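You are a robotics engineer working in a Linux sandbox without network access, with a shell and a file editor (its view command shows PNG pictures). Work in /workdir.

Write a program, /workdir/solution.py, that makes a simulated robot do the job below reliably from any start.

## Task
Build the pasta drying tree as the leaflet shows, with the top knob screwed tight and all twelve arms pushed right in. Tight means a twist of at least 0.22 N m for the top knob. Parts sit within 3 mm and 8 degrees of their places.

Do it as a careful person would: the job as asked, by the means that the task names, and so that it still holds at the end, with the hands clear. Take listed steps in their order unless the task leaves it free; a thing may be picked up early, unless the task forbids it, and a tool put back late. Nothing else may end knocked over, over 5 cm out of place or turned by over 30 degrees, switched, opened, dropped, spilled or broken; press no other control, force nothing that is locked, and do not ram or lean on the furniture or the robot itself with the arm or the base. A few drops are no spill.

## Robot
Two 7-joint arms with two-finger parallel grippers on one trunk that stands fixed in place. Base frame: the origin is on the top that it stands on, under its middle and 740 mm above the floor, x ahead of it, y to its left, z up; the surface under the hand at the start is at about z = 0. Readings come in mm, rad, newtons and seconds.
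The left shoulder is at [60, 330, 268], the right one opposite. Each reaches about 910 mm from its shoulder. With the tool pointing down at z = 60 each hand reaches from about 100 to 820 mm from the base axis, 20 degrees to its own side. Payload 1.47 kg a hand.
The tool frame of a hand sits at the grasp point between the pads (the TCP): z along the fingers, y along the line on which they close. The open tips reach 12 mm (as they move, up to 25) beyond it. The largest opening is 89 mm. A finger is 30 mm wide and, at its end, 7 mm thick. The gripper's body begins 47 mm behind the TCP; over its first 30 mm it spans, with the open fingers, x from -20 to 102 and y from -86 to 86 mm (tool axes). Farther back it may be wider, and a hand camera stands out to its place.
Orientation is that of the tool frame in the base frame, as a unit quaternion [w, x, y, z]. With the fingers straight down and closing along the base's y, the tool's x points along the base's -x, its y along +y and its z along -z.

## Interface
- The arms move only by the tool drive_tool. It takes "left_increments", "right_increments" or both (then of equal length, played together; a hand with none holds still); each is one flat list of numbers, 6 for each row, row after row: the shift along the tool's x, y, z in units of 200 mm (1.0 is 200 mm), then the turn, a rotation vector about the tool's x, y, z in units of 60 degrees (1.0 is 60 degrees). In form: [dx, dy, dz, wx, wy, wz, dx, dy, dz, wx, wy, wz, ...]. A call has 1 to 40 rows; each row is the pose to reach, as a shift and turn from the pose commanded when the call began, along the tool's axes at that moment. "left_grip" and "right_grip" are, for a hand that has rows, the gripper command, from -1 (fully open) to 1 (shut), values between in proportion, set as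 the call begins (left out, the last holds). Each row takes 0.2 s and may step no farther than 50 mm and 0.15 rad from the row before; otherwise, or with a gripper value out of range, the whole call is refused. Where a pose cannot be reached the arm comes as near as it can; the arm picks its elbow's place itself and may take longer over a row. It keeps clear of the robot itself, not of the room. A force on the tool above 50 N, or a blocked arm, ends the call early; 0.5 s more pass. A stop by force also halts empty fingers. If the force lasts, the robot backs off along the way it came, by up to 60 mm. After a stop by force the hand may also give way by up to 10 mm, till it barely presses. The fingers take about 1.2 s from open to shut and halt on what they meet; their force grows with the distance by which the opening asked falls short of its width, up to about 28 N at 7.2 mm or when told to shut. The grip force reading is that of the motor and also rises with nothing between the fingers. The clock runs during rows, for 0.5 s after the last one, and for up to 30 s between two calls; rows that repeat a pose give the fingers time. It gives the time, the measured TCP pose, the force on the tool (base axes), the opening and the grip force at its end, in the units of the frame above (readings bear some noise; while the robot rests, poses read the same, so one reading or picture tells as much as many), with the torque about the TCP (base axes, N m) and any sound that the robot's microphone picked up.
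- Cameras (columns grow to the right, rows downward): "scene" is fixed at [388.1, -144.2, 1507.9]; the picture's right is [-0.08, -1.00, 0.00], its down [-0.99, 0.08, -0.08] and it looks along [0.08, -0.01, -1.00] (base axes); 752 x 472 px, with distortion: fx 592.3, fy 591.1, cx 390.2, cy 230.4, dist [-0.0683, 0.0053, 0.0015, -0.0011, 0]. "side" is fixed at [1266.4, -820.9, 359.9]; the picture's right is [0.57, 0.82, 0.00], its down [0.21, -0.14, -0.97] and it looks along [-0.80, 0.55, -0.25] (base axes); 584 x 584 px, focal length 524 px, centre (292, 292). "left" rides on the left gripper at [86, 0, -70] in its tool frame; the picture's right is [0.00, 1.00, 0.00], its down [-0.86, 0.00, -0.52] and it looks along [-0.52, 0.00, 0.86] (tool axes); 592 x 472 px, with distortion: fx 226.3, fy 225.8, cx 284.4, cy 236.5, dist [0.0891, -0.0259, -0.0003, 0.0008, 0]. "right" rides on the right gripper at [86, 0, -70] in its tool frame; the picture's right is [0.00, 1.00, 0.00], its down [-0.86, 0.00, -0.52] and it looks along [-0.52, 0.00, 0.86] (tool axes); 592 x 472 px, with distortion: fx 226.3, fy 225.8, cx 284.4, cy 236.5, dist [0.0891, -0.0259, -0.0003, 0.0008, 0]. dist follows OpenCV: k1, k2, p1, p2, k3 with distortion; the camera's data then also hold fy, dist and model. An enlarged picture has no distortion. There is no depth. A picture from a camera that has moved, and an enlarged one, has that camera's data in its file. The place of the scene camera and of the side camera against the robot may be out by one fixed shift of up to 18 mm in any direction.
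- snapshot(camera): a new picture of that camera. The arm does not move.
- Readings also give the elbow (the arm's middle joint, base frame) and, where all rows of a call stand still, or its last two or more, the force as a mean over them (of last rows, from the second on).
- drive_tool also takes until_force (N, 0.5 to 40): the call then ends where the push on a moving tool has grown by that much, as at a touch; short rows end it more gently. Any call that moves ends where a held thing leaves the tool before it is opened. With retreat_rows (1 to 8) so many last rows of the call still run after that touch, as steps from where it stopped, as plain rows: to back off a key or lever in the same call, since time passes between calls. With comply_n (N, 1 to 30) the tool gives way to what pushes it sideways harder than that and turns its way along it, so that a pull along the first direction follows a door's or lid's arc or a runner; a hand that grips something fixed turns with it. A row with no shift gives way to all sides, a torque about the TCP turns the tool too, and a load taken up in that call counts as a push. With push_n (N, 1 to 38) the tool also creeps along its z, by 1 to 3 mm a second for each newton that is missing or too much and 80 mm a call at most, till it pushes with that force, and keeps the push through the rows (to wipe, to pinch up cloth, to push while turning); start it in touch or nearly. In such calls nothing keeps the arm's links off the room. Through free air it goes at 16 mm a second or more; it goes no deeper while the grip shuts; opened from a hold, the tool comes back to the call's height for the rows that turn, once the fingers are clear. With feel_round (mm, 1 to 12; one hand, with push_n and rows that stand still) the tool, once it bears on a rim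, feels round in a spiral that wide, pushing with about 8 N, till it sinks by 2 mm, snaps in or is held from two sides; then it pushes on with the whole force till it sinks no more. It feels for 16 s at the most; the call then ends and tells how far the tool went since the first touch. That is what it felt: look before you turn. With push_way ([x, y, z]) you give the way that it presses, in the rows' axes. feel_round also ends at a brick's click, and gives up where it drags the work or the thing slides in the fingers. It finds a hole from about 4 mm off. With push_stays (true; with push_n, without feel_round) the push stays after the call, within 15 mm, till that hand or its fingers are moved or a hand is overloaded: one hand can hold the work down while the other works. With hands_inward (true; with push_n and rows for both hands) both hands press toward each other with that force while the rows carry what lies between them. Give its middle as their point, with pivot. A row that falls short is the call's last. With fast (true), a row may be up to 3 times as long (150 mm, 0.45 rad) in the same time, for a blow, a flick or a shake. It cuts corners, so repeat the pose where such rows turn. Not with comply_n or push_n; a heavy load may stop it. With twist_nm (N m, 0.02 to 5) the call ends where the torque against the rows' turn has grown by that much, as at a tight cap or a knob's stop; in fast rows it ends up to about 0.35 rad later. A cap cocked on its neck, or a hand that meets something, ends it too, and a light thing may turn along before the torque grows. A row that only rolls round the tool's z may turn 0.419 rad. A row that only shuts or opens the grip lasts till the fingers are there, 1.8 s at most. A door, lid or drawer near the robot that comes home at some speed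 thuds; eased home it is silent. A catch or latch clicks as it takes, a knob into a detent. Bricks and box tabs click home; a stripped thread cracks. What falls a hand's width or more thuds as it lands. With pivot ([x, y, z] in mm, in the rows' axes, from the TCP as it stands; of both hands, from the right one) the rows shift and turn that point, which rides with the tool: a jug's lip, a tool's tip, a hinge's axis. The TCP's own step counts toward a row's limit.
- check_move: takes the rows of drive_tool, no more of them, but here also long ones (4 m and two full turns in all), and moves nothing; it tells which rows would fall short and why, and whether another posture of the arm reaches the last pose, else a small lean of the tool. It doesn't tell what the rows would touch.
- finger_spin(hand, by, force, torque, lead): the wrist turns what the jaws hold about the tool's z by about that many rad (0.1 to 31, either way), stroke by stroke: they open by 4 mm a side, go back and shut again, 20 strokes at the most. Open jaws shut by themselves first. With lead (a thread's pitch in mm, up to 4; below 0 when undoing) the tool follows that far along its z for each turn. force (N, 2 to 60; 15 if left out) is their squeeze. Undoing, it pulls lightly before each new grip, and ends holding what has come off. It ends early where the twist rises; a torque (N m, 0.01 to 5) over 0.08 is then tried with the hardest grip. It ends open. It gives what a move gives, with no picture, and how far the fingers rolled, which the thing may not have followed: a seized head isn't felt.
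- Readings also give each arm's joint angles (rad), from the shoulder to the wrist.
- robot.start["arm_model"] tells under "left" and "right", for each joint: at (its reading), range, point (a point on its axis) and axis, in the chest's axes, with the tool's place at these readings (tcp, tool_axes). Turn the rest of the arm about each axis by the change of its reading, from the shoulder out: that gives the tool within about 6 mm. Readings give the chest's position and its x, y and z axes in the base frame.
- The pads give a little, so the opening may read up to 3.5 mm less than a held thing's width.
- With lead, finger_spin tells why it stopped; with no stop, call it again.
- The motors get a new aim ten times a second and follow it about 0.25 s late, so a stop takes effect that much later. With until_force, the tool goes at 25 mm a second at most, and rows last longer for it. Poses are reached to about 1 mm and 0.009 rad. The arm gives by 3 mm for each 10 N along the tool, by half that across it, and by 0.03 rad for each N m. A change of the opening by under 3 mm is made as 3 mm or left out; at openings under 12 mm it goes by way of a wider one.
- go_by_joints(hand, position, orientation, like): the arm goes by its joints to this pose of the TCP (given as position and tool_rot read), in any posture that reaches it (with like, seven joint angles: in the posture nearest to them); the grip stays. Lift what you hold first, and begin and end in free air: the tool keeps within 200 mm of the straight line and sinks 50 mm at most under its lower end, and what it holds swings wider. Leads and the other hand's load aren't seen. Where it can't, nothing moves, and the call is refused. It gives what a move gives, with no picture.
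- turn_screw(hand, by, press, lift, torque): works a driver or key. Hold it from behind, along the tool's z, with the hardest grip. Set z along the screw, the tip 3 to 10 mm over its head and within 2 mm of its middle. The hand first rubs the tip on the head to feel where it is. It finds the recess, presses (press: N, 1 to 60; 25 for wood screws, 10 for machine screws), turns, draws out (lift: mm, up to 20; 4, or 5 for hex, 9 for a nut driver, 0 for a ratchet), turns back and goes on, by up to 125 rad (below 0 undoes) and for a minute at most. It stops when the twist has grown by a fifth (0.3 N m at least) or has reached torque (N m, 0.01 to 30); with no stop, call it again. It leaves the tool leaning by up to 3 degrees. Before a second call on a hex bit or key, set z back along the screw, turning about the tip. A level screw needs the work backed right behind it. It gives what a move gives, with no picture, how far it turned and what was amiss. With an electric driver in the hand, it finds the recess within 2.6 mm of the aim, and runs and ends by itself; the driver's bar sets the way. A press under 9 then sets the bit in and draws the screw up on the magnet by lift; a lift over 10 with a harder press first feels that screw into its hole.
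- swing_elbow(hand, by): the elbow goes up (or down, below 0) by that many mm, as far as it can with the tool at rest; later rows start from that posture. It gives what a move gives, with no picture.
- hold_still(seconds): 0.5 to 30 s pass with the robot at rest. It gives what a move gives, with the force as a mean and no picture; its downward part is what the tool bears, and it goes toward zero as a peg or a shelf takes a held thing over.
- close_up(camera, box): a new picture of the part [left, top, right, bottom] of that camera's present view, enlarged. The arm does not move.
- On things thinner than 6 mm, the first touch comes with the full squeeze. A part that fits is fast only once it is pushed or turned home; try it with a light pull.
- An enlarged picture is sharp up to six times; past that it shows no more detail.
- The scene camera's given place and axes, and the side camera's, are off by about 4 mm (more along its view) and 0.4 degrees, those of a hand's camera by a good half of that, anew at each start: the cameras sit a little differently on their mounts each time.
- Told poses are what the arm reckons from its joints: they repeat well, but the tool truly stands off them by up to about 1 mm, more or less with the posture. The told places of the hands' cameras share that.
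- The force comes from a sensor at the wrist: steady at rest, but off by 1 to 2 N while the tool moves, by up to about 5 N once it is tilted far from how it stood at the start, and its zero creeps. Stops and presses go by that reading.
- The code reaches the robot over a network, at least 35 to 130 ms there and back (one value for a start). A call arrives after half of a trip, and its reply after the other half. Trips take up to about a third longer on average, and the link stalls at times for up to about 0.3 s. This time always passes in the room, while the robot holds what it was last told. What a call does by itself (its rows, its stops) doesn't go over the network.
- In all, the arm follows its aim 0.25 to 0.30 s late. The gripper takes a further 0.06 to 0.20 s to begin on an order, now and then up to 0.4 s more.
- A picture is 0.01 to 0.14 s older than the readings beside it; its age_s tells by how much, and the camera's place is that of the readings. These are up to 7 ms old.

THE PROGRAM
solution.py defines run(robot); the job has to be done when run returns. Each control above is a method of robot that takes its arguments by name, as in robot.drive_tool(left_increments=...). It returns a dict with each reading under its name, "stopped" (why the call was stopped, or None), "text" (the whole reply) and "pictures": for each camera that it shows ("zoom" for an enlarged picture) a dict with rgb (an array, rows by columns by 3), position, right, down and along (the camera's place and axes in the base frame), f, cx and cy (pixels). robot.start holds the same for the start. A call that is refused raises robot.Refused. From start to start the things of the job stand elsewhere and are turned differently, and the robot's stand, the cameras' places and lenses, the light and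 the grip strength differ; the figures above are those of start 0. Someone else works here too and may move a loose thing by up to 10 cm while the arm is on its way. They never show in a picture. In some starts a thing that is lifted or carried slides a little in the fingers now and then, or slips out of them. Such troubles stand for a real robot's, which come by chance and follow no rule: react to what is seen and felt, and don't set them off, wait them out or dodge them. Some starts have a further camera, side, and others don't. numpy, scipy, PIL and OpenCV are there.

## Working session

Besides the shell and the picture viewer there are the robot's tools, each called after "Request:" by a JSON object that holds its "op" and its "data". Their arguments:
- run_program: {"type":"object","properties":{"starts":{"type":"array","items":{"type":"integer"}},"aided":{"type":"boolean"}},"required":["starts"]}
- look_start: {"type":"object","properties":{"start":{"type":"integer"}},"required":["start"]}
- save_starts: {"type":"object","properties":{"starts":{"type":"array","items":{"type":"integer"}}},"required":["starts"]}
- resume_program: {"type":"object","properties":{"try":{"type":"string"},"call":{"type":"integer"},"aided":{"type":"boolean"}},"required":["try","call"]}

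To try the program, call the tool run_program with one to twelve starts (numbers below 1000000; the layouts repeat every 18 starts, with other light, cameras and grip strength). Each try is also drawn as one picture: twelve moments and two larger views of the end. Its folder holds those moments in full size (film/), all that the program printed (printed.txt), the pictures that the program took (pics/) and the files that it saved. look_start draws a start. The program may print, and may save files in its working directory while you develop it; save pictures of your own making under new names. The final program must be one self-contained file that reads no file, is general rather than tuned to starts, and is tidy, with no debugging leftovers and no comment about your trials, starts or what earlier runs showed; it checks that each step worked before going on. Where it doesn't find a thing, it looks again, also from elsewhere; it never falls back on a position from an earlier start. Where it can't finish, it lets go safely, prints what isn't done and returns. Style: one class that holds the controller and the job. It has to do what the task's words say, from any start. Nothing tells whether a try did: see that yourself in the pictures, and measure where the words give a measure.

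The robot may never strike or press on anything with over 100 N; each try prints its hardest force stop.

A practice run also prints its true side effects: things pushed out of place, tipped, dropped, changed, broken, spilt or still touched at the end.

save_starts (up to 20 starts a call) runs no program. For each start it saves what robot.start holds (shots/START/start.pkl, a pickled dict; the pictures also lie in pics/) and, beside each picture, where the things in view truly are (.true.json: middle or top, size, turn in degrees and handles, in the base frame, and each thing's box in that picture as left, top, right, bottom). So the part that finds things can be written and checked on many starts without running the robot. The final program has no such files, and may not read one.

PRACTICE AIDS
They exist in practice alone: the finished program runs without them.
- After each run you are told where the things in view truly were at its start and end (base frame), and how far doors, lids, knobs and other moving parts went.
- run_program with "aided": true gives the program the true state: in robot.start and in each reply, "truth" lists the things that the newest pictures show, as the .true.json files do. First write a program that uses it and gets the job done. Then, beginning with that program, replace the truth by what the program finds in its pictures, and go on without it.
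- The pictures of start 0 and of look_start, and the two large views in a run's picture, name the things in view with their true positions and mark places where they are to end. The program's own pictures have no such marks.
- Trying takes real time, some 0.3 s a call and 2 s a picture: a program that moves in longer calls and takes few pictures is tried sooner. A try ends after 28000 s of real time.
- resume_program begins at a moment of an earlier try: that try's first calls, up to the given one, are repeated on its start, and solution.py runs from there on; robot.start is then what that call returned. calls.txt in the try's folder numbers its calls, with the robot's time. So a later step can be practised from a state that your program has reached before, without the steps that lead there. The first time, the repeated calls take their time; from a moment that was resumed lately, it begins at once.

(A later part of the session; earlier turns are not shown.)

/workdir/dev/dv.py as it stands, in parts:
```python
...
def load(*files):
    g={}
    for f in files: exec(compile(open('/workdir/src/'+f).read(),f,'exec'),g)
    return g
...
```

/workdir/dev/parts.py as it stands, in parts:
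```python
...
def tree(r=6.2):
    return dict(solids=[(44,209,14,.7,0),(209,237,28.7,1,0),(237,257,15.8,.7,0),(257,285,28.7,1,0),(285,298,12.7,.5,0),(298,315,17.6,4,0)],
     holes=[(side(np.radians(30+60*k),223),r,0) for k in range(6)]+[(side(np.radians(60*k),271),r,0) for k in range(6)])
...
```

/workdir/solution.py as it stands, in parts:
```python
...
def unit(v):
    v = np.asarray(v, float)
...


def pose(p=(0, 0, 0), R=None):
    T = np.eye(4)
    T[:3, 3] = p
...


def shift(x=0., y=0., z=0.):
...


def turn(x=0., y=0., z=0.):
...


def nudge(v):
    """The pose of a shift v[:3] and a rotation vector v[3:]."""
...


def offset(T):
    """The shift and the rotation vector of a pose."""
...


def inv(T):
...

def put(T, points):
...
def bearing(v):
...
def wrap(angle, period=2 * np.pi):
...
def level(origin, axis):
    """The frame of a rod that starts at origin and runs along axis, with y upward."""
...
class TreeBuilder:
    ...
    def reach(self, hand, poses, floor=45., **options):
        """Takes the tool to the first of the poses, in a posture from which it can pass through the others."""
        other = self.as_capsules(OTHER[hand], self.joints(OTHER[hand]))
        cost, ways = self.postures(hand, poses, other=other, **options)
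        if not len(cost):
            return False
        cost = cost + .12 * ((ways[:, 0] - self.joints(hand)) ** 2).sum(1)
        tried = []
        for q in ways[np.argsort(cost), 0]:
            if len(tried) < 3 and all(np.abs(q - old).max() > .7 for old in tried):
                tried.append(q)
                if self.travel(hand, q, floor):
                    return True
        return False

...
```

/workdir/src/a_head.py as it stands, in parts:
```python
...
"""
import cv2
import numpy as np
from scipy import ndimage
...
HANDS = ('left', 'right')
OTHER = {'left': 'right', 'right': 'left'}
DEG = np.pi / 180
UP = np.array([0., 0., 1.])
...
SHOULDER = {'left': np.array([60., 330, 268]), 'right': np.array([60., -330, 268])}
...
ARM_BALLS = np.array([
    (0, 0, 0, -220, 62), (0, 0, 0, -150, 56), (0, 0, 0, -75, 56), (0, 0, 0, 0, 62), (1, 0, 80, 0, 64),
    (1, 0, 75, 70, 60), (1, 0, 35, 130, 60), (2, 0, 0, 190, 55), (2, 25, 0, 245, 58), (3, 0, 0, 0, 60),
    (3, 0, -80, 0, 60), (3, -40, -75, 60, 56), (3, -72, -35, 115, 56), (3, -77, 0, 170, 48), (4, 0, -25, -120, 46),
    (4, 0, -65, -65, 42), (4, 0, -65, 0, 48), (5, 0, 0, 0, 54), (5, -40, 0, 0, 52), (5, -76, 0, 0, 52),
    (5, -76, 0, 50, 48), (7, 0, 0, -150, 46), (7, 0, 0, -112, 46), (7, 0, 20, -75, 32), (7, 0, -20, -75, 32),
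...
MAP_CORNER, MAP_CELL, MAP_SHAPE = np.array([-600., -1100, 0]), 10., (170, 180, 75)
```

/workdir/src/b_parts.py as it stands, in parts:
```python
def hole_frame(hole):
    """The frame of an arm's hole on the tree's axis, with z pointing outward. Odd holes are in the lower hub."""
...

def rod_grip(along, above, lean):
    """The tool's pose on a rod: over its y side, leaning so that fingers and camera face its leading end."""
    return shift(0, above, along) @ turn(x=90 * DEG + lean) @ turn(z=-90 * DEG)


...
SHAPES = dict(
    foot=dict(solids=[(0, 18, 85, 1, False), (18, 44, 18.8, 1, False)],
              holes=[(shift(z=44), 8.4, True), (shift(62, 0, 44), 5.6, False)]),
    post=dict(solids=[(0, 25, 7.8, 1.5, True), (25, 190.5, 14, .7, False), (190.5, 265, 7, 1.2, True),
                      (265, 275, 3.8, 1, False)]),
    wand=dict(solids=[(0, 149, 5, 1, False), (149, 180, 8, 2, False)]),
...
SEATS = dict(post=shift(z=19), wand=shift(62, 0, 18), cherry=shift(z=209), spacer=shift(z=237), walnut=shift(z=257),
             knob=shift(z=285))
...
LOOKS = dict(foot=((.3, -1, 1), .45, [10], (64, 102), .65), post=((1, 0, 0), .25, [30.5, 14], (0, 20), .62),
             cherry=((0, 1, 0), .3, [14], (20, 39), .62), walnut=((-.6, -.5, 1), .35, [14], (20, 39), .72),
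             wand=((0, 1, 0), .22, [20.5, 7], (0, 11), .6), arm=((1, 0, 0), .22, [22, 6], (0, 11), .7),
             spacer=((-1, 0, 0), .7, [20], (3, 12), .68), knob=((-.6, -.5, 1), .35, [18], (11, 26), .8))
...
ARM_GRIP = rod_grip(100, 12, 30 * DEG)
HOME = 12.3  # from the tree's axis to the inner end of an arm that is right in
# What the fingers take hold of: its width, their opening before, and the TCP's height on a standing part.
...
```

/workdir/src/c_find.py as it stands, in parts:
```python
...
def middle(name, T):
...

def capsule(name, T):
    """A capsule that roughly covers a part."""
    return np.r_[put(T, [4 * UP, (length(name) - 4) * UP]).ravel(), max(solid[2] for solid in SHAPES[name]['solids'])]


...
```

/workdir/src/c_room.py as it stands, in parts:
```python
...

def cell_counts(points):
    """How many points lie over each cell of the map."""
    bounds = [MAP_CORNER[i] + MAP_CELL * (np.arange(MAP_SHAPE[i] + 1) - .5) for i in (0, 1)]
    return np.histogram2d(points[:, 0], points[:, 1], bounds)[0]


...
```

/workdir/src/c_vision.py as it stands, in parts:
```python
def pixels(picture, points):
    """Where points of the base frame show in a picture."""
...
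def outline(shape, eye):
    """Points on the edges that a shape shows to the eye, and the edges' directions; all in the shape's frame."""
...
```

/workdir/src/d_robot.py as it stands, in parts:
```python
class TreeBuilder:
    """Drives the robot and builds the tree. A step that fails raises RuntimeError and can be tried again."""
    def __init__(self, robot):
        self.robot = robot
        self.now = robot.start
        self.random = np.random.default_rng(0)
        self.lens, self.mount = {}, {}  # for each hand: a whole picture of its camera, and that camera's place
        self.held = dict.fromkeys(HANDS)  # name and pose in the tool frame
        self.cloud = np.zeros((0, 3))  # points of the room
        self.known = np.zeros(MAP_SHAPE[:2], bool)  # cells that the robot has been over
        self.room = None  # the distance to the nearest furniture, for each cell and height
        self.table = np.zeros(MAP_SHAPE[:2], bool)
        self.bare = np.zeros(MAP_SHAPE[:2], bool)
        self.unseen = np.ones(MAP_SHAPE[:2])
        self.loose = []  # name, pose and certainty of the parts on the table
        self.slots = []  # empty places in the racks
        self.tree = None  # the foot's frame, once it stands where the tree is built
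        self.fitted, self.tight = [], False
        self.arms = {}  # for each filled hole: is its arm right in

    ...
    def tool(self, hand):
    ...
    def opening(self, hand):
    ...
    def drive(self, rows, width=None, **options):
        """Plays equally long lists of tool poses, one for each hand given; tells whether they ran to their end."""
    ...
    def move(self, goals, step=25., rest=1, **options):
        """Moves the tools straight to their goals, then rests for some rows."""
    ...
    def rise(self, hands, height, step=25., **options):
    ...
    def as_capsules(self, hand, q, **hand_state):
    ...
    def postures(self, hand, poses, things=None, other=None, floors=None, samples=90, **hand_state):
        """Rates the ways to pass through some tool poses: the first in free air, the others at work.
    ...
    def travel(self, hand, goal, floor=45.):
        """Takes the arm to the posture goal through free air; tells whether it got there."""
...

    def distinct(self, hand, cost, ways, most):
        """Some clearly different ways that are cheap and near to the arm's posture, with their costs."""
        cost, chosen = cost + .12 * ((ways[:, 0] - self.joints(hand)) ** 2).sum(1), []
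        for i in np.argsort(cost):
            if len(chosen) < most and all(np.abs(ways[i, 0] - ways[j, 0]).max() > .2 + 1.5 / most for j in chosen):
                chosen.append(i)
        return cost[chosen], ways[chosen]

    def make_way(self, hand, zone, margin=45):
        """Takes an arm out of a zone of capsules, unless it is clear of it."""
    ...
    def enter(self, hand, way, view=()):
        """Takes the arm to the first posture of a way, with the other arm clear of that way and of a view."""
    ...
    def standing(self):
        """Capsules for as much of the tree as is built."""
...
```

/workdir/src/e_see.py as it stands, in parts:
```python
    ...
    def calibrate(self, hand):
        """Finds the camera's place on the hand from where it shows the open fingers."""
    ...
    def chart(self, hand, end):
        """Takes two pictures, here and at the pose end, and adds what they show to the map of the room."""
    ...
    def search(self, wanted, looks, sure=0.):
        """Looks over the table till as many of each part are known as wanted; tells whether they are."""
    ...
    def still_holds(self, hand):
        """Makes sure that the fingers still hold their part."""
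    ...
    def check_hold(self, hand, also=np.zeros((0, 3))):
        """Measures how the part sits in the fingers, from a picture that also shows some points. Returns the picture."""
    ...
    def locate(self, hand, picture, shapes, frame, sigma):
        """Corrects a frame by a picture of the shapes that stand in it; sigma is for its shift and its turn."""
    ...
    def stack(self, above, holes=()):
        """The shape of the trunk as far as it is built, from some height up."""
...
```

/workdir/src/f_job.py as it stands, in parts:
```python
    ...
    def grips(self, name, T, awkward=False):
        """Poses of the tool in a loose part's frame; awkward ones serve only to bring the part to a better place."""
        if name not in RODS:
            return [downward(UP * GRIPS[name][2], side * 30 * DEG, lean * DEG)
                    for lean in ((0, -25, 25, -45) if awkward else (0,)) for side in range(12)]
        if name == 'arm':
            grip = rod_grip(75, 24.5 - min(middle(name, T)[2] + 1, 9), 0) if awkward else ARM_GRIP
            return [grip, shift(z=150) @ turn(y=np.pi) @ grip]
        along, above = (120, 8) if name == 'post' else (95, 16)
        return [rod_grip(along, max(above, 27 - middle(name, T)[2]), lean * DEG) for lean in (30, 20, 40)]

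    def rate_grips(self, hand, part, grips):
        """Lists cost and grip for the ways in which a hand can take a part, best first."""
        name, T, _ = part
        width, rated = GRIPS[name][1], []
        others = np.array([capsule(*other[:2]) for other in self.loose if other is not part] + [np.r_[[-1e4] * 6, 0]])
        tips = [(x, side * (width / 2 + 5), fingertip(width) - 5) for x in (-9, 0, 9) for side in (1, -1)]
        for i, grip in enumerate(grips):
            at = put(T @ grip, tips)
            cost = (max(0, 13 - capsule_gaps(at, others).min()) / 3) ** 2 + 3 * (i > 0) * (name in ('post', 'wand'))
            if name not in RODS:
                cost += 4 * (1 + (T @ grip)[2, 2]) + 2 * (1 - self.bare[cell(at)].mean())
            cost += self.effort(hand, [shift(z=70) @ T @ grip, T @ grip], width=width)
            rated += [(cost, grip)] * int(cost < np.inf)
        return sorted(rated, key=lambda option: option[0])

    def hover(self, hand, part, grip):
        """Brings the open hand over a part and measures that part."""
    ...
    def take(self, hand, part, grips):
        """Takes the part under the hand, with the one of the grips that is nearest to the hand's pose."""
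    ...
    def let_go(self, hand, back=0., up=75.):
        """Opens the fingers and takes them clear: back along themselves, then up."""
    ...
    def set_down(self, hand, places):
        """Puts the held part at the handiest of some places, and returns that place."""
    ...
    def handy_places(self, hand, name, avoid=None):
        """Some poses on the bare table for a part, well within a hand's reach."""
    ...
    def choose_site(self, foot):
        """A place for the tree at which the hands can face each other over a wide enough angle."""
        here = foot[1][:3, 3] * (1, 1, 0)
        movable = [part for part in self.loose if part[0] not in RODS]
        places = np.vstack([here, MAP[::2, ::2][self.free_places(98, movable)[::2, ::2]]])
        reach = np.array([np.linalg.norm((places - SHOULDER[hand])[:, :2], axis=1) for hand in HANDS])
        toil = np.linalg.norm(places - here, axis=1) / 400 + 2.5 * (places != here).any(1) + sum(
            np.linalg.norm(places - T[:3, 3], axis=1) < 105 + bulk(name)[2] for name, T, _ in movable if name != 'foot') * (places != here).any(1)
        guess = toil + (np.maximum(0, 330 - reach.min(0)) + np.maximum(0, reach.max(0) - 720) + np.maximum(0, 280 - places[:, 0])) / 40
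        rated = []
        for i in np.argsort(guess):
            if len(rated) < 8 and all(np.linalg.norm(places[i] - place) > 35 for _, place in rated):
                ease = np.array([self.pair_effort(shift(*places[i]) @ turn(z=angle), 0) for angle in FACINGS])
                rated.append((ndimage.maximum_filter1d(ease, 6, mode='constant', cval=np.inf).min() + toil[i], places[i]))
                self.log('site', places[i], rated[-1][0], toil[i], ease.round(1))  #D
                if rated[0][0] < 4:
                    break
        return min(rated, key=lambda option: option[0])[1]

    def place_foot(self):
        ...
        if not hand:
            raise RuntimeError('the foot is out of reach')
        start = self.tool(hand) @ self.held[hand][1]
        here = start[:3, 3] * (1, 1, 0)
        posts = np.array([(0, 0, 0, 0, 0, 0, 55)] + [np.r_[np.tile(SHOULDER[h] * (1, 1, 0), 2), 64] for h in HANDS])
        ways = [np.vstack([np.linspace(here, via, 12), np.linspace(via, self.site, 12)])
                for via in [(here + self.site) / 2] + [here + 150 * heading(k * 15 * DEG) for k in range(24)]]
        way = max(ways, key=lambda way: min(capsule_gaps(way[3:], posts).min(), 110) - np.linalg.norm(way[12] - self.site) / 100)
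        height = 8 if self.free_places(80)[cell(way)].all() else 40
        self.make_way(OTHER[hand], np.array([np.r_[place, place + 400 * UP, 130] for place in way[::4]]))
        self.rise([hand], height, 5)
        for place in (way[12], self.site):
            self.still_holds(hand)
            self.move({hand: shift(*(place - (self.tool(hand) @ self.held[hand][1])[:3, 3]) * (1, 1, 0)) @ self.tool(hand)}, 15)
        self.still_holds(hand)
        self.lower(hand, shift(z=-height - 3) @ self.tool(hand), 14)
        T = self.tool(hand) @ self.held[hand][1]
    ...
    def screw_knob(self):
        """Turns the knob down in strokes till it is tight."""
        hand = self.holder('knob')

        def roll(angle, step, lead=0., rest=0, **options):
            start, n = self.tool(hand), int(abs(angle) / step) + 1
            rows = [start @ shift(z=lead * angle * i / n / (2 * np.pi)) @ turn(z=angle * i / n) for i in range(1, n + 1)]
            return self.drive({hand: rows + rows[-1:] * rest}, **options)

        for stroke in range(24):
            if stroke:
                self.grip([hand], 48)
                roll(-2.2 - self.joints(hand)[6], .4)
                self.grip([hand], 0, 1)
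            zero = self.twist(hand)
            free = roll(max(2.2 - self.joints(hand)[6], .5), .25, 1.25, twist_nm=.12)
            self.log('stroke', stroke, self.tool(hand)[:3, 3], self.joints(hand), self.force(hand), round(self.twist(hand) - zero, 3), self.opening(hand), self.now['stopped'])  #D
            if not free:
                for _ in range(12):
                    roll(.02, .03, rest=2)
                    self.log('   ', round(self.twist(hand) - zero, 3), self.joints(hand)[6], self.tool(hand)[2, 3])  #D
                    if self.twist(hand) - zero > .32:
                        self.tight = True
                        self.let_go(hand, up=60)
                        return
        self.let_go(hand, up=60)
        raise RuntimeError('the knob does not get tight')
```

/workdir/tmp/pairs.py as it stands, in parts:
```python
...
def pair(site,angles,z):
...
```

```bash
cd /workdir && cat > src/g_arms.py <<'E'

    # ----- the arms

    def rack_arm(self, hand, user):
        """Lays the held arm into an empty place of a rack, from where the hand named user can take it."""
        def effort(T):
            return min([cost for cost, _ in self.rate_grips(user, ('arm', T, 0), self.grips('arm', T))], default=np.inf)

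        slots = sorted(self.slots, key=effort)
        slots = [T for T in slots if effort(T) < np.inf and effort(T) < effort(slots[0]) + 3]
        if not slots:
            self.set_down(hand, self.handy_places(user, 'arm'))
            return
        place = self.set_down(hand, slots + [T @ END_FOR_END for T in slots])
        self.slots = [T for T in self.slots if np.linalg.norm(middle('arm', T) - middle('arm', place)) > 10]

    def fetch_arm(self, hand):
        """Takes an arm out of a rack. One that lies elsewhere or too far away is first brought to a rack."""
        def farness(part):
            return np.subtract(*(np.linalg.norm(middle(*part[:2]) - SHOULDER[h]) for h in (hand, OTHER[hand])))

        for _ in range(4):
            share = sum(hole not in self.arms or hole + 6 not in self.arms for hole in range(6))
            options = []
            for rank, part in enumerate(sorted((part for part in self.loose if part[0] == 'arm'), key=farness)):
                for taker in (h for h in HANDS if not self.held[h] and (rank < share or not options)):
                    direct = taker == hand and racked(part[1])
                    toil = rank / 4 + 12 * (not direct) + 8 * (taker != hand) + 20 * max(0, .8 - part[2])
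                    if toil < min([option[0] for option in options], default=np.inf):
                        rated = self.rate_grips(taker, part, self.grips(*part[:2], not racked(part[1])))
                        options += [(cost + toil, taker, part, grip) for cost, grip in rated[:1]]
            if not options:
                raise RuntimeError(f'there is no arm for the {hand} hand')
            _, taker, guess, grip = min(options, key=lambda option: option[0])
            self.log('fetch_arm', hand, taker, middle(*guess[:2]), [round(o[0], 1) for o in options])  #D
            part = self.hover(taker, guess, grip)
            if racked(part[1]) == racked(guess[1]):
                self.take(taker, part, self.grips(*part[:2], not racked(part[1])))
                if racked(part[1]):
                    self.slots.append(level(middle(*part[:2]) * (1, 1, 0) + 22 * UP, part[1][:3, 2] * (1, 1, 0)) @ shift(z=-75))
                    if taker == hand:
                        return
                self.rack_arm(taker, hand)
        raise RuntimeError(f'the {hand} hand did not get an arm')

    def plan_pair(self, tree, hole, angle=0., samples=90):
        """The cost and the postures for both hands to fill a pair of holes, or to turn the tree by its arms."""
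        rims = [put(tree, rim(158, False, 12)[0] + z * UP) for z in (223, 271)[:2 - hole % 2]]
        things = np.vstack([capsule(name, tree @ SEATS[name]) for name in SEATS]
                           + [np.c_[ring, np.roll(ring, 1, 0), np.full(12, 8)] for ring in rims])
        stages = [(70, 45, 0), (0, HOME, 0)] + ([(0, HOME, angle / 2), (0, HOME, angle)] if angle else [(0, 105, 0)])
        found = []
        for hand, end in pair(hole).items():
            poses = [tree @ turn(z=spin) @ hole_frame(end) @ shift(0, up, out) @ ARM_GRIP for up, out, spin in stages]
            cost, ways = self.distinct(hand, *self.postures(hand, poses, things, samples=samples, width=24), 14, .02)
            if not len(cost):
                return np.inf, None
            centres, radii = (part[..., 7:len(ARM_BALLS), :] for part in np.split(
                np.array([[self.as_capsules(hand, q)[:, 3:] for q in way] for way in ways]), [3], axis=3))
            found.append((cost, ways, centres, radii[0, 0, :, 0]))
        (cost_l, ways_l, centres_l, radii_l), (cost_r, ways_r, centres_r, radii_r) = found
        apart = np.linalg.norm(centres_l[:, None, :, :, None] - centres_r[None, :, :, None], axis=-1)
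        gap = (apart - radii_l[:, None] - radii_r).min((2, 3, 4))
        cost = np.where(gap > 25, np.maximum(cost_l[:, None], cost_r) + (np.maximum(0, 60 - gap) / 18) ** 2, np.inf)
        i, j = np.unravel_index(np.argmin(cost), cost.shape)
        return cost[i, j], {'left': ways_l[i], 'right': ways_r[j]}

    def facing_costs(self, site):
        """The cost of filling a pair of holes at a site, for each of the facings."""
        return np.array([self.plan_pair(shift(*site) @ turn(z=facing), 0, samples=45)[0] for facing in FACINGS])

    def open_holes(self):
        """The holes of the pairs that are not done: those of the lower hub as long as it has any."""
        holes = [hole for hole in range(12) if not all(self.arms.get(end) for end in pair(hole).values())]
        return [hole for hole in holes if hole % 2] or holes

    def choose_pair(self):
        """The right hand's hole of the pair to be filled next. Turns the tree if no pair is handy."""
        if self.ease is None:
            self.ease = np.minimum(self.facing_costs(self.tree[:3, 3]), 50)
            self.log('ease', self.ease.round(1))  #D

        def ease(hole, angle=0.):
            return np.interp(wrap(bearing(self.tree[:3, 0]) + angle + hole * 30 * DEG), FACINGS, self.ease, 50, 50)

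        for _ in range(3):
            holes = [hole for hole in self.open_holes()
                     if not any(self.held[hand] and end in self.arms for hand, end in pair(hole).items())]
            begun = [hole for hole in holes if any(end in self.arms for end in pair(hole).values())]
            best = min(begun or holes, key=ease)
            done = [hole for hole in range(12) if all(self.arms.get(end) for end in pair(hole).values())]
            handles = [hole for hole in done if hole % 2 == 0] or done
            if ease(best) < self.ease.min() + 2.5 or any(self.held.values()):
                break
            later = [hole for hole in range(12) if hole not in done]
            options = sorted((max(ease(hole), ease(hole, angle)) + min(ease(h, angle) for h in begun or holes) + abs(angle)
                              - sum(ease(h, angle) < self.ease.min() + 2.5 for h in later), hole, angle)
                             for hole in handles for angle in np.r_[-90:-5:10, 10:95:10] * DEG
                             if min(ease(h, angle) for h in begun or holes) < ease(best) - 1)
            option = next((option for option in options[:8] if self.plan_pair(self.tree, *option[1:])[0] < ease(best) + 3), None)
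            if option is None:
                break
            self.turn_tree(*option[1:])
        self.log('pair', best, round(np.degrees(wrap(bearing(self.tree[:3, 0]) + best * 30 * DEG))), ease(best))  #D
        return best

    def face_pair(self, hole, angle=0.):
        """Brings the hands to two opposite holes, and returns these holes' frames as each hand's camera shows them."""
        cost, ways = self.plan_pair(self.tree, hole, angle)
        self.log('face', hole, np.degrees(angle), cost)  #D
        if cost == np.inf or not any(self.enter(hand, ways[hand]) and self.travel(OTHER[hand], ways[OTHER[hand]][0])
                                     for hand in HANDS):
            raise RuntimeError('the hands found no way to the tree')
        empty = [hand for hand in HANDS if not self.held[hand]]
        if empty:
            self.grip(empty, 34)
        self.move({hand: self.tree @ hole_frame(end) @ (shift(z=45) if self.held[hand] else shift(0, 45, 25)) @ ARM_GRIP
                   for hand, end in pair(hole).items()}, 15)
        hub = shift(z=hole_frame(hole)[2, 3])
        holes = range(hole % 2, 12, 2)
        shapes = [(self.stack(hub[2, 3] - 20, [h for h in holes if h not in self.arms]), inv(hub))]
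        shapes += [(SHAPES['arm'], inv(hub) @ hole_frame(h) @ shift(z=HOME)) for h in holes if h in self.arms]
        trees = {}
        for hand, end in pair(hole).items():
            points = put(self.tree @ hub, np.vstack([rim(36, False, 8)[0] + z * UP for z in (-16, 16)]))
            picture = self.check_hold(hand, points) if self.held[hand] else self.picture(
                hand, np.vstack([points, put(self.tree @ hole_frame(end), 170 * UP)]))
            trees[hand] = self.locate(hand, picture, shapes, self.tree @ hub, [4, 4, .5, .01, .01, .05]) @ inv(hub)
        self.tree = trees['left'] @ nudge(offset(inv(trees['left']) @ trees['right']) / 2)
        self.tree[2, 3] = 0
        frames = {hand: trees[hand] @ hole_frame(end) for hand, end in pair(hole).items()}
        if empty:
            self.move({hand: frames[hand] @ shift(0, 25, HOME) @ ARM_GRIP for hand in empty})
            self.move({hand: frames[hand] @ shift(z=HOME) @ ARM_GRIP for hand in empty}, 5, until_force=4)
            self.grip(empty, 0, 1)
        return frames

    def turn_tree(self, hole, angle):
        """Turns the tree where it stands, by two opposite arms."""
        self.face_pair(hole, angle)
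        before = {hand: self.tool(hand) for hand in HANDS}
        if all(abs(self.opening(hand) - 12) < 3.5 for hand in HANDS):
            turns = [self.tree @ turn(z=a) @ inv(self.tree) for a in np.linspace(0, angle, int(abs(angle) / .04) + 2)[1:]]
            self.drive({hand: [T @ before[hand] for T in turns + turns[-1:]] for hand in HANDS}, until_force=12)
        turned = np.mean([offset(self.tool(hand) @ inv(before[hand]))[5] for hand in HANDS])
        self.tree = self.tree @ turn(z=turned)
        self.log('turned', np.degrees([angle, turned]), self.force('left'), self.force('right'))  #D
        self.grip(HANDS, 34, 1)
        self.rise(HANDS, 75, 15)
        if abs(turned) < abs(angle) / 2:
            raise RuntimeError('the tree does not turn')

    def press(self, frames, holds, forces):
        """Pushes along two opposite holes with each of the forces in turn, evenly from both sides; below 0 it pulls.

        holds are the arms' poses in the tool frames. Returns, for each force, how far the arms' inner ends
        were from the tree's axis and what the hands felt."""
        self.grip(HANDS, None, 2)
        zero, yields, results = {hand: self.force(hand) for hand in HANDS}, np.zeros((2, 6)), []
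        for force in forces:
            for step in range(40):
                errors = np.array([offset(inv(frames[hand]) @ self.tool(hand) @ holds[hand]) for hand in HANDS])
                felt = np.array([(self.force(hand) - zero[hand]) @ frames[hand][:3, :3] for hand in HANDS])
                radii, pushes = errors[:, 2], felt[:, 2]
                self.log('   ', force, errors[:, :3].ravel().round(1), np.degrees(errors[:, 3:]).ravel().round(1), felt.ravel().round(1))  #D
                start = start if step else radii
                if force > 0:
                    there = pushes.min() > force - 1 or radii.sum() < 2 * HOME - 8 or np.abs(felt[:, :2]).max() > 12
                else:
                    there = pushes.max() < force + 1 or (radii - start).max() > 16
                if there:
                    break
                wanted = np.clip(force, pushes.max() - 7, pushes.min() + 4)
                advance = np.clip(.55 * (wanted - pushes), -4, 2.2)
                if pushes.max() < 2:
                    advance[radii < radii.max() - 8] *= force <= 0
                slack = np.sign(felt[:, :2]) * np.maximum(np.abs(felt[:, :2]) - .6, 0)
                yields[:, :2] += .25 * slack * (pushes < 6)[:, None]
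                goals = errors - .6 * (errors - yields)
                if np.abs(errors - yields)[:, :2].max() > 1.2 and radii.max() > 27 and force > 0 and step % 3 < 2:
                    advance /= 5
                goals[:, 2] = radii - advance
                if not self.drive({hand: [frames[hand] @ nudge(goal) @ inv(holds[hand])] * 2 for hand, goal in zip(HANDS, goals)}):
                    break
            results.append((radii, pushes))
        return results

    def fit_pair(self):
        """Fills two opposite holes at once, so that the two pushes cancel and the tree stays standing."""
        missing = 12 - len(self.arms) - sum(map(bool, self.held.values()))
        if not self.search({'arm': missing}, 1):
            self.search({'arm': min(missing, 2)}, 8)
        hole = self.choose_pair()
        for hand, end in pair(hole).items():
            if end not in self.arms and not self.held[hand]:
                self.fetch_arm(hand)
        frames = self.face_pair(hole)
        new = [hand for hand in HANDS if self.held[hand]]
        holds = {hand: self.held[hand][1] if hand in new else inv(self.tool(hand)) @ frames[hand] @ shift(z=HOME) for hand in HANDS}
        for hand in new:
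            frames[hand] = shift(z=(0, 0, 1.2, -1.2, 2, -2)[self.setbacks % 6]) @ frames[hand]
        if new:
            self.move({hand: frames[hand] @ shift(z=33) @ inv(holds[hand]) for hand in new}, 6)
        _, (_, pulls), _ = self.press(frames, holds, [24, -3, 0])
        for (hand, end), pull in zip(pair(hole).items(), pulls):
            if hand in new and pull < -1.6:
                self.held[hand], self.arms[end] = None, False
        missed = [hand for hand in HANDS if self.held[hand]]
        if len(missed) < 2:
            self.grip([hand for hand in HANDS if hand not in missed], 34, 1)
        if missed:
            self.move({hand: frames[hand] @ shift(z=48) @ inv(holds[hand]) for hand in missed}, 6)
            self.rise(HANDS, 75, 15)
            raise RuntimeError('an arm did not go into its hole')
        self.move({hand: frames[hand] @ shift(z=32) @ END_PUSH for hand in HANDS}, 15, 0)
        self.grip(HANDS, 0)
        (radii, pushes), _ = self.press(frames, dict.fromkeys(HANDS, inv(END_PUSH)), [32 + 4 * min(self.setbacks, 2), 0])
        self.move({hand: frames[hand] @ shift(0, 5, 40) @ END_PUSH for hand in HANDS}, 10, 0)
        self.rise(HANDS, 70)
        self.log('pressed', radii, radii.sum(), pushes)  #D
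        if radii.sum() > 2 * HOME + 4 or pushes.min() < 28:
            raise RuntimeError('two arms are not right in')
        self.arms.update(dict.fromkeys(pair(hole).values(), True))
E
cat > src/h_main.py <<'E'

    # ----- the whole job

    def prepare(self):
        """Raises the hands, measures their cameras, maps the room and looks for the parts."""
        if self.room is None:
            goals = {}
            for hand in HANDS:
                out = (self.tool(hand)[:3, 3] - SHOULDER[hand]) * (1, 1, 0)
                goals[hand] = pose(SHOULDER[hand] * (1, 1, 0) + unit(out) * min(np.linalg.norm(out), 560)
                                   + (430 + 30 * self.setbacks) * UP, self.tool(hand)[:3, :3])
            self.move(goals, 35, width=90)
            for hand in HANDS:
                self.calibrate(hand)
            for hand in HANDS:
                self.chart(hand, min((self.tool(hand) @ shift(y=y) for y in (90, -90)),
                                     key=lambda T: np.linalg.norm(T[:3, 3] - SHOULDER[hand])))
        self.search({name: 12 if name == 'arm' else 1 for name in LOOKS}, 7, .6)
        self.log('loose', sorted((name, middle(name, T).round().tolist(), round(c, 2)) for name, T, c in self.loose))  #D
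        self.ready = True

    def steps_left(self):
        """What remains to be done, in the leaflet's order: words and action for each step."""
        steps = [('look for the parts', self.prepare)] * (not self.ready)
        steps += [('stand the foot', self.place_foot)] * (self.tree is None)
        steps += [(f'fit the {name}', partial(self.mount_part, name)) for name in SEATS if name not in self.fitted]
        steps += [('screw the knob tight', self.screw_knob)] * (not self.tight)
        loose = sum(not self.arms.get(hole) for hole in range(12))
        return steps + [(f'push in {loose} arms', self.fit_pair)] * bool(loose)

    def build(self):
        """Works through the steps. One that fails is tried again, several times."""
        while self.steps_left() and self.setbacks < 7:
            words, step = self.steps_left()[0]
            self.checkpoint(words)  #D
            try:
                step()
                self.setbacks = 0
            except (RuntimeError, self.robot.Refused) as trouble:
                print(f'Could not {words}: {trouble}')
                self.setbacks += 1
        self.finish()
        if self.steps_left():
            print('Not done:', '; '.join(words for words, _ in self.steps_left()))
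        else:
            print('The tree is built.')

    def finish(self):
        """Puts down what the hands still hold and takes them clear."""
        for hand in HANDS:
            for _ in range(3):
                try:
                    if self.held[hand] and self.held[hand][0] in self.fitted + ['foot']:
                        self.let_go(hand)
                    elif self.held[hand]:
                        self.set_down(hand, self.handy_places(hand, self.held[hand][0]))
                    if self.tree is not None:
                        self.make_way(hand, np.array([np.r_[self.tree[:3, 3], put(self.tree, 200 * UP), 170]]))
                    break
                except (RuntimeError, self.robot.Refused) as trouble:
                    print(f'Could not clear the {hand} hand: {trouble}')


def run(robot):
    TreeBuilder(robot).build()
E
cat > src/z_dev.py <<'E'


import pickle, time, os
np.set_printoptions(precision=2, suppress=True, linewidth=250)


class Dev(TreeBuilder):
    n = 0

    def call(self, name, **a):
        r = TreeBuilder.call(self, name, **a)
        self.n += 1
        extra = [l for l in r['text'].split('\n') if l and not l.startswith(('left_', 'right_', 'chest', 't:', 'left joints', 'right joints'))]
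        if name not in ('snapshot', 'close_up') and (r['stopped'] or extra):
            self.log('  !', name, r['stopped'], ' | '.join(extra)[:260])
        return r

    def log(self, *a):
        print(self.n, round(self.now['t']), *[round(float(v), 2) if isinstance(v, (float, np.floating)) else v for v in a], flush=True)

    def draw(self, picture, entries):
        im = picture['rgb'][..., ::-1].copy()
        for shape, T in entries:
            pts = outline(shape, put(inv(T), picture['eye'][:3, 3]))[0]
            for u in pixels(picture, put(T, pts)):
                cv2.circle(im, (int(round(u[0] * 8)), int(round(u[1] * 8))), 6, (0, 255, 0), -1, cv2.LINE_AA, 3)
        self.drawn = getattr(self, 'drawn', 0) + 1
        cv2.imwrite(f'fit{self.n:04d}_{self.drawn % 10}.jpg', im)

    def checkpoint(self, words):
        self.log('==', words, f'cpu {time.process_time():.0f} real {time.time() - self.t0:.0f}')
        if STOP and STOP in words:
            raise StopIteration
        D = {k: v for k, v in self.__dict__.items() if k not in ('robot', 'now', 't0')}
        if D['room'] is not None:
            D['room'] = np.float16(D['room'])
        D['cloud'] = np.float32(D['cloud'])
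        D['lens'] = {h: dict(p) for h, p in D['lens'].items()}
        D['now'] = {k: v for k, v in self.now.items() if k != 'pictures'}
        pickle.dump(D, open(f'ck{self.n:04d}.pkl', 'wb'))


def run(robot):
    b = Dev(robot)
    b.t0 = time.time()
    if RESUME:
        D = pickle.load(open(RESUME, 'rb'))
        D.pop('now')
        b.__dict__.update(D)
        if b.room is not None:
            b.room = np.float64(b.room)
    try:
        b.build()
    except StopIteration:
        pass
    b.log('end', f'cpu {time.process_time():.0f} real {time.time() - b.t0:.0f}')
E
cat > build.py <<'E'
"""python3 build.py [final] [stop=words] [resume=ckfile]"""
import sys,re
a=dict((s.split('=',1)+[''])[:2] for s in sys.argv[1:])
src=''.join(open(f'/workdir/src/{n}.py').read() for n in 'a_head b_geom b_parts c_vision c_find c_room d_robot e_see f_job g_arms h_main'.split())
if 'final' in a: src=''.join(l for l in src.splitlines(True) if not l.rstrip().endswith('#D'))
else: src+=f"\nSTOP={a.get('stop')!r}\nRESUME={a.get('resume')!r}\n"+open('/workdir/src/z_dev.py').read()
compile(src,'solution.py','exec'); open('/workdir/solution.py','w').write(src); print(len(src.splitlines()),'lines')
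E
python3 - <<'E'
import re
def sub(f,a,b,n=1):
    s=open(f).read(); assert a in s,(f,a); open(f,'w').write(s.replace(a,b) if n==0 else s.replace(a,b,n))
sub('src/a_head.py','import cv2\n','from functools import partial\n\nimport cv2\n')
sub('src/b_parts.py',"def rod_grip(",'''def pair(hole):
    """The two opposite holes that the hands work on together."""
    return {'left': (hole + 6) % 12, 'right': hole}


def rod_grip(''')
sub('src/b_parts.py',"HOME = 12.3",'''END_PUSH = rod_grip(172, 15.7, 30 * DEG)  # the edge of the shut fingertips bears on the arm's outer end
END_FOR_END = shift(z=150) @ turn(y=np.pi)
FACINGS = np.arange(-180, 31, 15) * DEG  # directions from the tree's axis to the right hand
HOME = 12.3''')
sub('src/c_find.py',"def capsule(name",'''def racked(T):
    """Tells whether an arm lies in a rack."""
    return middle('arm', T)[2] > 19 and abs(T[2, 2]) < 2.5 * DEG


def capsule(name''')
sub('src/c_room.py',"def cell_counts(",'''def cells_under(points):
    """The index of the map's cells under some points."""
    index = np.rint((points[:, :2] - MAP_CORNER[:2]) / MAP_CELL).astype(int)
    return tuple(np.clip(index, 0, np.subtract(MAP_SHAPE[:2], 1)).T)


def cell_counts(''')
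sub('src/f_job.py','cell(at)','cells_under(at)'); sub('src/f_job.py','cell(way)','cells_under(way)')
sub('src/f_job.py','[grip, shift(z=150) @ turn(y=np.pi) @ grip]','[grip, END_FOR_END @ grip]')
sub('src/f_job.py',"ease = np.array([self.pair_effort(shift(*places[i]) @ turn(z=angle), 0) for angle in FACINGS])","ease = self.facing_costs(places[i])")
sub('src/d_robot.py',"        self.tree = None ","        self.ready, self.setbacks = False, 0\n        self.site = self.ease = None  # where the tree is to stand, and the costs of the facings there\n        self.tree = None ")
sub('src/d_robot.py','def distinct(self, hand, cost, ways, most):','def distinct(self, hand, cost, ways, most, inertia=.12):')
sub('src/d_robot.py','cost, chosen = cost + .12 * ((ways','if not len(cost):\n            return cost, ways\n        cost, chosen = cost + inertia * ((ways')
sub('src/f_job.py',"                self.grip([hand], 0, 1)\n            zero","                self.grip([hand], 0, 1)\n                self.fitted.remove('knob')\n                self.still_holds(hand)\n                self.fitted.append('knob')\n            zero")
sub('src/f_job.py',"        self.let_go(hand, up=60)\n        raise RuntimeError('the knob does","        raise RuntimeError('the knob does")
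E
python3 build.py stop='stand the foot' && python3 -m pyflakes solution.py 2>&1 | head; nproc; df -h /workdir | tail -1
```

```text
1710 lines
python3.13: No module named pyflakes
2
/dev/vda        252G  2.1G   80G   3% /
```

```bash
cd /workdir && python3 build.py stop='push in'
```

```text
1710 lines
```

Request:
{"op": "run_program", "data": {"starts": [12]}}

```text
start 12: the program ran to its end; ended at 378 s after 295 calls; force stops 0; side effects: pt post is still touched; picture: runs/014_start12/film.png
truly, at the start (base frame, mm): marble foot middle [353.0, -303.0, 22.0], turned -66.0 degrees; beech post middle [551.0, -92.0, 30.0], turned 39.0 degrees; noodle wand middle [521.0, -139.0, 21.0], turned 39.0 degrees; beech spacer middle [402.0, -65.0, 10.0], turned -24.0 degrees; cherry hub middle [525.0, -379.0, 14.0], turned -145.0 degrees; drying arm middle [805.0, -262.0, 6.0], turned 131.0 degrees; drying arm middle [760.0, -372.0, 22.0], turned 134.0 degrees; drying arm middle [733.0, -398.0, 22.0], turned 134.0 degrees; drying arm middle [707.0, -423.0, 22.0], turned 134.0 degrees; drying arm middle [682.0, -448.0, 22.0], turned 134.0 degrees; drying arm middle [656.0, -473.0, 22.0], turned 134.0 degrees; walnut hub middle [584.0, -522.0, 14.0], turned -37.0 degrees; drying arm middle [259.0, 68.0, 22.0], turned 135.0 degrees; drying arm middle [233.0, 43.0, 22.0], turned 135.0 degrees; drying arm middle [207.0, 17.0, 22.0], turned 135.0 degrees; drying arm middle [181.0, -8.0, 22.0], turned 135.0 degrees
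truly, at the end (base frame, mm): marble foot middle [400.0, -261.0, 22.0], turned -67.0 degrees; beech post middle [400.0, -256.0, 242.0], turned -88.0 degrees; noodle wand middle [520.0, -139.0, 21.0], turned 39.0 degrees; beech spacer middle [402.0, -65.0, 10.0], turned -24.0 degrees; cherry hub middle [525.0, -379.0, 14.0], turned -145.0 degrees; drying arm middle [805.0, -262.0, 6.0], turned 131.0 degrees; drying arm middle [760.0, -372.0, 22.0], turned 134.0 degrees; drying arm middle [733.0, -398.0, 22.0], turned 134.0 degrees; drying arm middle [707.0, -423.0, 22.0], turned 134.0 degrees; drying arm middle [682.0, -448.0, 22.0], turned 134.0 degrees; drying arm middle [656.0, -473.0, 22.0], turned 134.0 degrees; walnut hub middle [584.0, -522.0, 14.0], turned -37.0 degrees; drying arm middle [259.0, 68.0, 22.0], turned 135.0 degrees; drying arm middle [233.0, 43.0, 22.0], turned 135.0 degrees; drying arm middle [207.0, 17.0, 22.0], turned 135.0 degrees; drying arm middle [181.0, -8.0, 22.0], turned 135.0 degrees
as asked; the commanded pose now lies on the row's line, as far along as the tool got stopped in row 6 (right hand): the force on the tool changed by as much as was asked; the commanded pose now lies on the row's line, as far along as the tool got
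279 359 seat post 21.37 [-0.3 -0.2 -1.6]
281 360   hold right post [ 0.86 -0.04  0.2 ] [ 0.11 -0.77 -0.16] [0.82]
281 360        [ 0.03 -0.04  0.02] [ 0.06 -0.03 -0.14] [0.85]
281 360   locate right [-0.28  0.12 -0.11] [ 0.   -0.   -0.21] [0.79 0.86]
284 364   ! drive_tool stopped in row 5 (right hand): the force on the tool changed by as much as was asked; the commanded pose now lies on the row's line, as far along as the tool got stopped in row 5 (right hand): the force on the tool changed by as much as was asked; the commanded pose now lies on the row's line, as far along as the tool got
284 364 seat post 23.78 [-0.1 -0.8 -2.5]
286 366   hold right post [ 1.25  0.12 -0.15] [-0.01 -1.08  0.01] [0.88]
286 366        [0.02 0.07 0.03] [-0.06 -0.05  0.12] [0.77]
286 366   locate right [ 0.23 -0.53 -0.23] [-0.    0.    0.18] [0.8  0.77]
289 371   ! drive_tool stopped in row 6 (right hand): the force on the tool changed by as much as was asked; the commanded pose now lies on the row's line, as far along as the tool got stopped in row 6 (right hand): the force on the tool changed by as much as was asked; the commanded pose now lies on the row's line, as far along as the tool got
289 371 seat post 22.16 [ 0.3 -1.2 -0.8]
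291 373   hold right post [ 0.48  0.04 -0.33] [ 0.17 -0.44 -0.25] [0.89]
291 373        [0.02 0.   0.  ] [ 0.11 -0.02 -0.25] [0.89]
291 373   locate right [-0.17  1.01 -0.26] [ 0.    0.   -0.65] [0.92 0.89]
294 377   ! drive_tool stopped in row 5 (right hand): the force on the tool changed by as much as was asked; the commanded pose now lies on the row's line, as far along as the tool got stopped in row 5 (right hand): the force on the tool changed by as much as was asked; the commanded pose now lies on the row's line, as far along as the tool got
294 377 seat post 24.7 [-0.2 -1.2 -0.7]
Could not fit the post: the post does not go in
Could not clear the right hand: there is no room to put the post down
Could not clear the right hand: there is no room to put the post down
Could not clear the right hand: there is no room to put the post down
Not done: fit the post; fit the wand; fit the cherry; fit the spacer; fit the walnut; fit the knob; screw the knob tight; push in 12 arms
295 378 end cpu 36 real 390
```

```bash
cd /workdir && sed -i "s/self.log('  !', name, r\['stopped'\], ' | '.join(extra)\[:260\])/self.log('  !', name, ' | '.join(e.split('; the commanded')[0] for e in extra)[:200])/" src/z_dev.py; cut -c1-230 runs/014_start12/printed.txt | sed 's/the force on the tool changed.*//' | head -90
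```

```text
0 0 == look for the parts cpu 1 real 0
2 2 calibrate left [ 1.29 -1.02 -3.5 ] [0.96]
3 2 calibrate right [ 0.36 -0.17  0.42] [1.]
9 7 glance [ 470. -260.    0.] right 0.54
15 13   found [('foot', np.float64(0.92)), ('post', np.float64(0.84)), ('cherry', np.float64(0.94)), ('walnut', np.float64(0.91)), ('wand', np.float64(0.88)), ('knob', np.float64(0.99))]
15 13 glance [100.  90.   0.] left 0.79
22 23   found [('arm', np.float64(1.0)), ('arm', np.float64(1.0)), ('arm', np.float64(0.96)), ('arm', np.float64(1.0)), ('arm', np.float64(0.96)), ('arm', np.float64(0.88)), ('spacer', np.float64(0.85)), ('knob', np.float64(1.0))]
22 23 glance [ 700. -570.    0.] right 1.38
27 31   found [('cherry', np.float64(0.8)), ('arm', np.float64(0.93)), ('arm', np.float64(0.96)), ('arm', np.float64(0.98)), ('arm', np.float64(0.97)), ('arm', np.float64(0.95)), ('arm', np.float64(0.91))]
27 31 loose [('arm', [157.0, -37.0, 6.0], np.float64(0.99)), ('arm', [173.0, 44.0, 6.0], np.float64(0.88)), ('arm', [182.0, -9.0, 22.0], np.float64(0.99)), ('arm', [208.0, 16.0, 22.0], np.float64(0.99)), ('arm', [234.0, 42.0, 22.0
27 31 == stand the foot cpu 16 real 43
27 31 site [ 354.45 -302.65    0.  ] 4.43 0.0 [inf inf inf inf 1.9 1.2 0.7 0.6 4.4 1.2 1.5 inf inf inf inf]
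27 31 site [ 400. -300.    0.] 4.75 2.61 [inf inf inf inf 1.  0.6 0.4 2.1 0.7 1.1 2.4 inf inf inf inf]
27 31 site [ 400. -260.    0.] 3.65 2.66 [inf inf inf inf 0.8 0.4 0.3 0.4 0.5 1.  1.8 inf inf inf inf]
27 31 site [ 380. -220.    0.] 3.85 2.72 [inf inf inf 3.5 1.3 0.6 0.5 0.4 0.7 0.7 1.1 2.4 inf inf inf]
27 31 site [ 440. -260.    0.] 4.38 2.74 [inf inf inf inf 1.3 0.6 0.4 0.4 0.7 1.6 inf inf inf inf inf]
27 31 site [ 420. -220.    0.] 3.77 2.76 [inf inf inf inf 0.9 0.4 0.2 0.3 0.5 1.  2.8 inf inf inf inf]
27 31 site [ 360. -260.    0.] 4.86 2.61 [inf inf inf 4.6 2.3 1.3 0.9 0.7 2.3 0.9 1.4 2.  inf inf inf]
27 31 site [ 340. -200.    0.] 4.38 2.76 [inf inf inf inf 4.  2.  1.1 0.9 0.8 1.  1.  1.6 3.8 inf inf]
27 31 fetch foot [('left', np.float64(4.5)), ('right', np.float64(2.4))]
31 42 measure foot [ 352.58 -303.5    22.  ] [-95.09   0.  ] [np.float64(0.8)] False
Could not stand the foot: the foot is not where it was
31 42 == stand the foot cpu 18 real 51
31 42 glance [ 350. -300.    0.] right 0.92
38 48   found [('foot', np.float64(0.92)), ('post', np.float64(0.79)), ('cherry', np.float64(0.73)), ('wand', np.float64(0.92)), ('knob', np.float64(0.86))]
38 48 site [ 353.41 -304.57   -0.  ] 4.68 0.0 [inf inf inf inf 2.1 1.3 0.9 0.7 4.7 1.3 1.6 inf inf inf inf]
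38 48 site [ 400. -300.    0.] 4.89 2.62 [inf inf inf inf 1.  0.6 0.4 2.3 0.8 1.2 2.6 inf inf inf inf]
38 48 site [ 400. -260.    0.] 3.77 2.66 [inf inf inf inf 0.8 0.5 0.3 0.4 0.6 1.1 1.9 inf inf inf inf]
38 48 site [ 380. -220.    0.] 3.97 2.72 [inf inf inf 3.6 1.3 0.7 0.5 0.4 0.8 0.8 1.3 2.5 inf inf inf]
38 48 site [ 440. -260.    0.] 4.5 2.74 [inf inf inf inf 1.3 0.6 0.4 0.4 0.8 1.8 inf inf inf inf inf]
38 48 site [ 420. -220.    0.] 3.88 2.77 [inf inf inf inf 0.9 0.4 0.2 0.3 0.7 1.1 3.  inf inf inf inf]
38 48 site [ 360. -260.    0.] 4.77 2.61 [inf inf inf 4.7 2.4 1.4 1.1 0.8 2.2 1.1 1.5 2.1 inf inf inf]
38 48 site [ 340. -200.    0.] 4.51 2.76 [inf inf inf inf 4.1 2.2 1.3 1.  0.8 1.1 1.2 1.7 3.9 inf inf]
38 48 fetch foot [('left', np.float64(4.6)), ('right', np.float64(2.7))]
42 58 measure foot [ 352.9  -303.24   22.  ] [-95.28   0.  ] [np.float64(0.78)] True
44 62   ! drive_tool stopped in row 13 (right hand): 
46 65 take right foot [-0.88 -0.57 -5.  ] 35.1
50 71   ! drive_tool stopped in row 7 (right hand): 
53 74 measure foot [ 400.62 -261.44   22.  ] [-97.19   0.  ] [np.float64(0.81)] False
Could not stand the foot: the foot is not where it was
53 74 == stand the foot cpu 24 real 83
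53 74 glance [ 400. -260.    0.] right 0.76
59 79   found [('foot', np.float64(0.95)), ('post', np.float64(0.85)), ('cherry', np.float64(0.92)), ('wand', np.float64(0.9)), ('knob', np.float64(0.86))]
59 79 site [ 400.89 -261.94    0.  ] 1.07 0.0 [inf inf inf inf 0.8 0.5 0.3 0.4 0.6 1.1 1.9 inf inf inf inf]
59 79 == fit the post cpu 29 real 93
59 79 fetch post [('left', np.float64(5.4)), ('right', np.float64(2.2))]
64 90 measure post [551.36 -91.54  30.06] [128.75  -0.53] [np.float64(0.95), np.float64(0.96)] True
67 97 take right post [ 0.41 -0.05 -0.43] 27.6
74 106   hold right post [0.17 0.17 1.22] [-0.03 -0.33  0.03] [0.86]
74 106        [-0.16  0.25  0.06] [-0.03 -0.1   0.03] [0.81]
74 106   locate right [-2.71 -0.74 -0.02] [0.  0.  0.3] [0.74 0.81]
77 112   ! drive_tool stopped in row 13 (right hand): 
77 112 seat post 8.58 [-0.6 -1.4 -1.2]
79 113   hold right post [ 0.43 -0.03  1.34] [ 0.02 -0.38 -0.03] [0.86]
79 113        [-0.06  0.1   0.02] [-0.01 -0.05 -0.01] [0.71]
79 113   locate right [ 0.38  0.06 -0.01] [ 0.   -0.   -0.21] [0.75 0.71]
82 120   ! drive_tool stopped in row 15 (right hand): 
82 120 seat post 3.52 [ 1.  -0.1 -2.7]
84 121   hold right post [0.83 0.06 0.23] [-0.02 -0.7   0.02] [0.9]
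84 121        [0.03 0.06 0.03] [-0.02 -0.05  0.04] [0.86]
84 121   locate right [ 0.15 -0.22 -0.  ] [ 0.   -0.    0.11] [0.73 0.86]
87 126   ! drive_tool stopped in row 6 (right hand): 
87 126 seat post 22.15 [ 0.  -0.3 -1.3]
89 127   hold right post [ 0.16 -0.28  2.13] [ 0.02 -0.02  0.02] [0.89]
89 127   locate right [-0.2   0.33 -0.06] [0.   0.   0.23] [0.71 0.89]
92 131   ! drive_tool stopped in row 6 (right hand): 
92 131 seat post 22.16 [-0.1 -1.5 -1.7]
94 133   hold right post [ 0.34  0.06 -0.83] [ 0.01 -0.4  -0.03] [0.91]
94 133        [-0.02 -0.01 -0.  ] [-0.   -0.02  0.02] [0.86]
94 133   locate right [ 0.11 -1.21  0.05] [-0.   -0.   -0.29] [0.76 0.86]
97 138   ! drive_tool stopped in row 6 (right hand): 
97 138 seat post 24.09 [-0.5 -0.6 -0.9]
99 140   hold right post [-0.11  0.05 -0.24] [ 0.07  0.13 -0.12] [0.88]
99 140        [ 0.02  0.04 -0.02] [ 0.04  0.03 -0.13] [0.86]
99 140   locate right [-0.43  1.42 -0.17] [ 0.    0.   -0.19] [0.91 0.86]
102 144   ! drive_tool stopped in row 5 (right hand): 
102 144 seat post 24.23 [-0.2 -0.8 -0.8]
Could not fit the post: the post does not go in
103 145 == fit the post cpu 30 real 154
106 148   hold right post [ 0.05  0.1  -0.68] [-0.05 -0.08  0.07] [0.92]
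106 148        [ 0.    0.05 -0.01] [-0.03  0.    0.07] [0.95]
106 148   locate right [ 0.02 -0.35 -0.1 ] [0.   0.   0.54] [0.71 0.95]
109 152   ! drive_tool stopped in row 6 (right hand): 
109 152 seat post 21.29 [-0.4 -0.7 -2.3]
111 154   hold right post [ 0.22 -0.04 -0.49] [-0.   -0.43  0.01] [0.82]
111 154        [-0.12 -0.08  0.01] [ 0.   -0.07  0.03] [0.81]
111 154   locate right [-0.4  -0.17 -0.05] [ 0.   -0.   -0.46] [0.77 0.81]
114 159   ! drive_tool stopped in row 9 (right hand): 
114 159 seat post 16.76 [ 0.8 -1.8 -2.3]
116 161   hold right post [ 0.84  0.28 -1.39] [-0.   -1.15 -0.04] [0.91]
```

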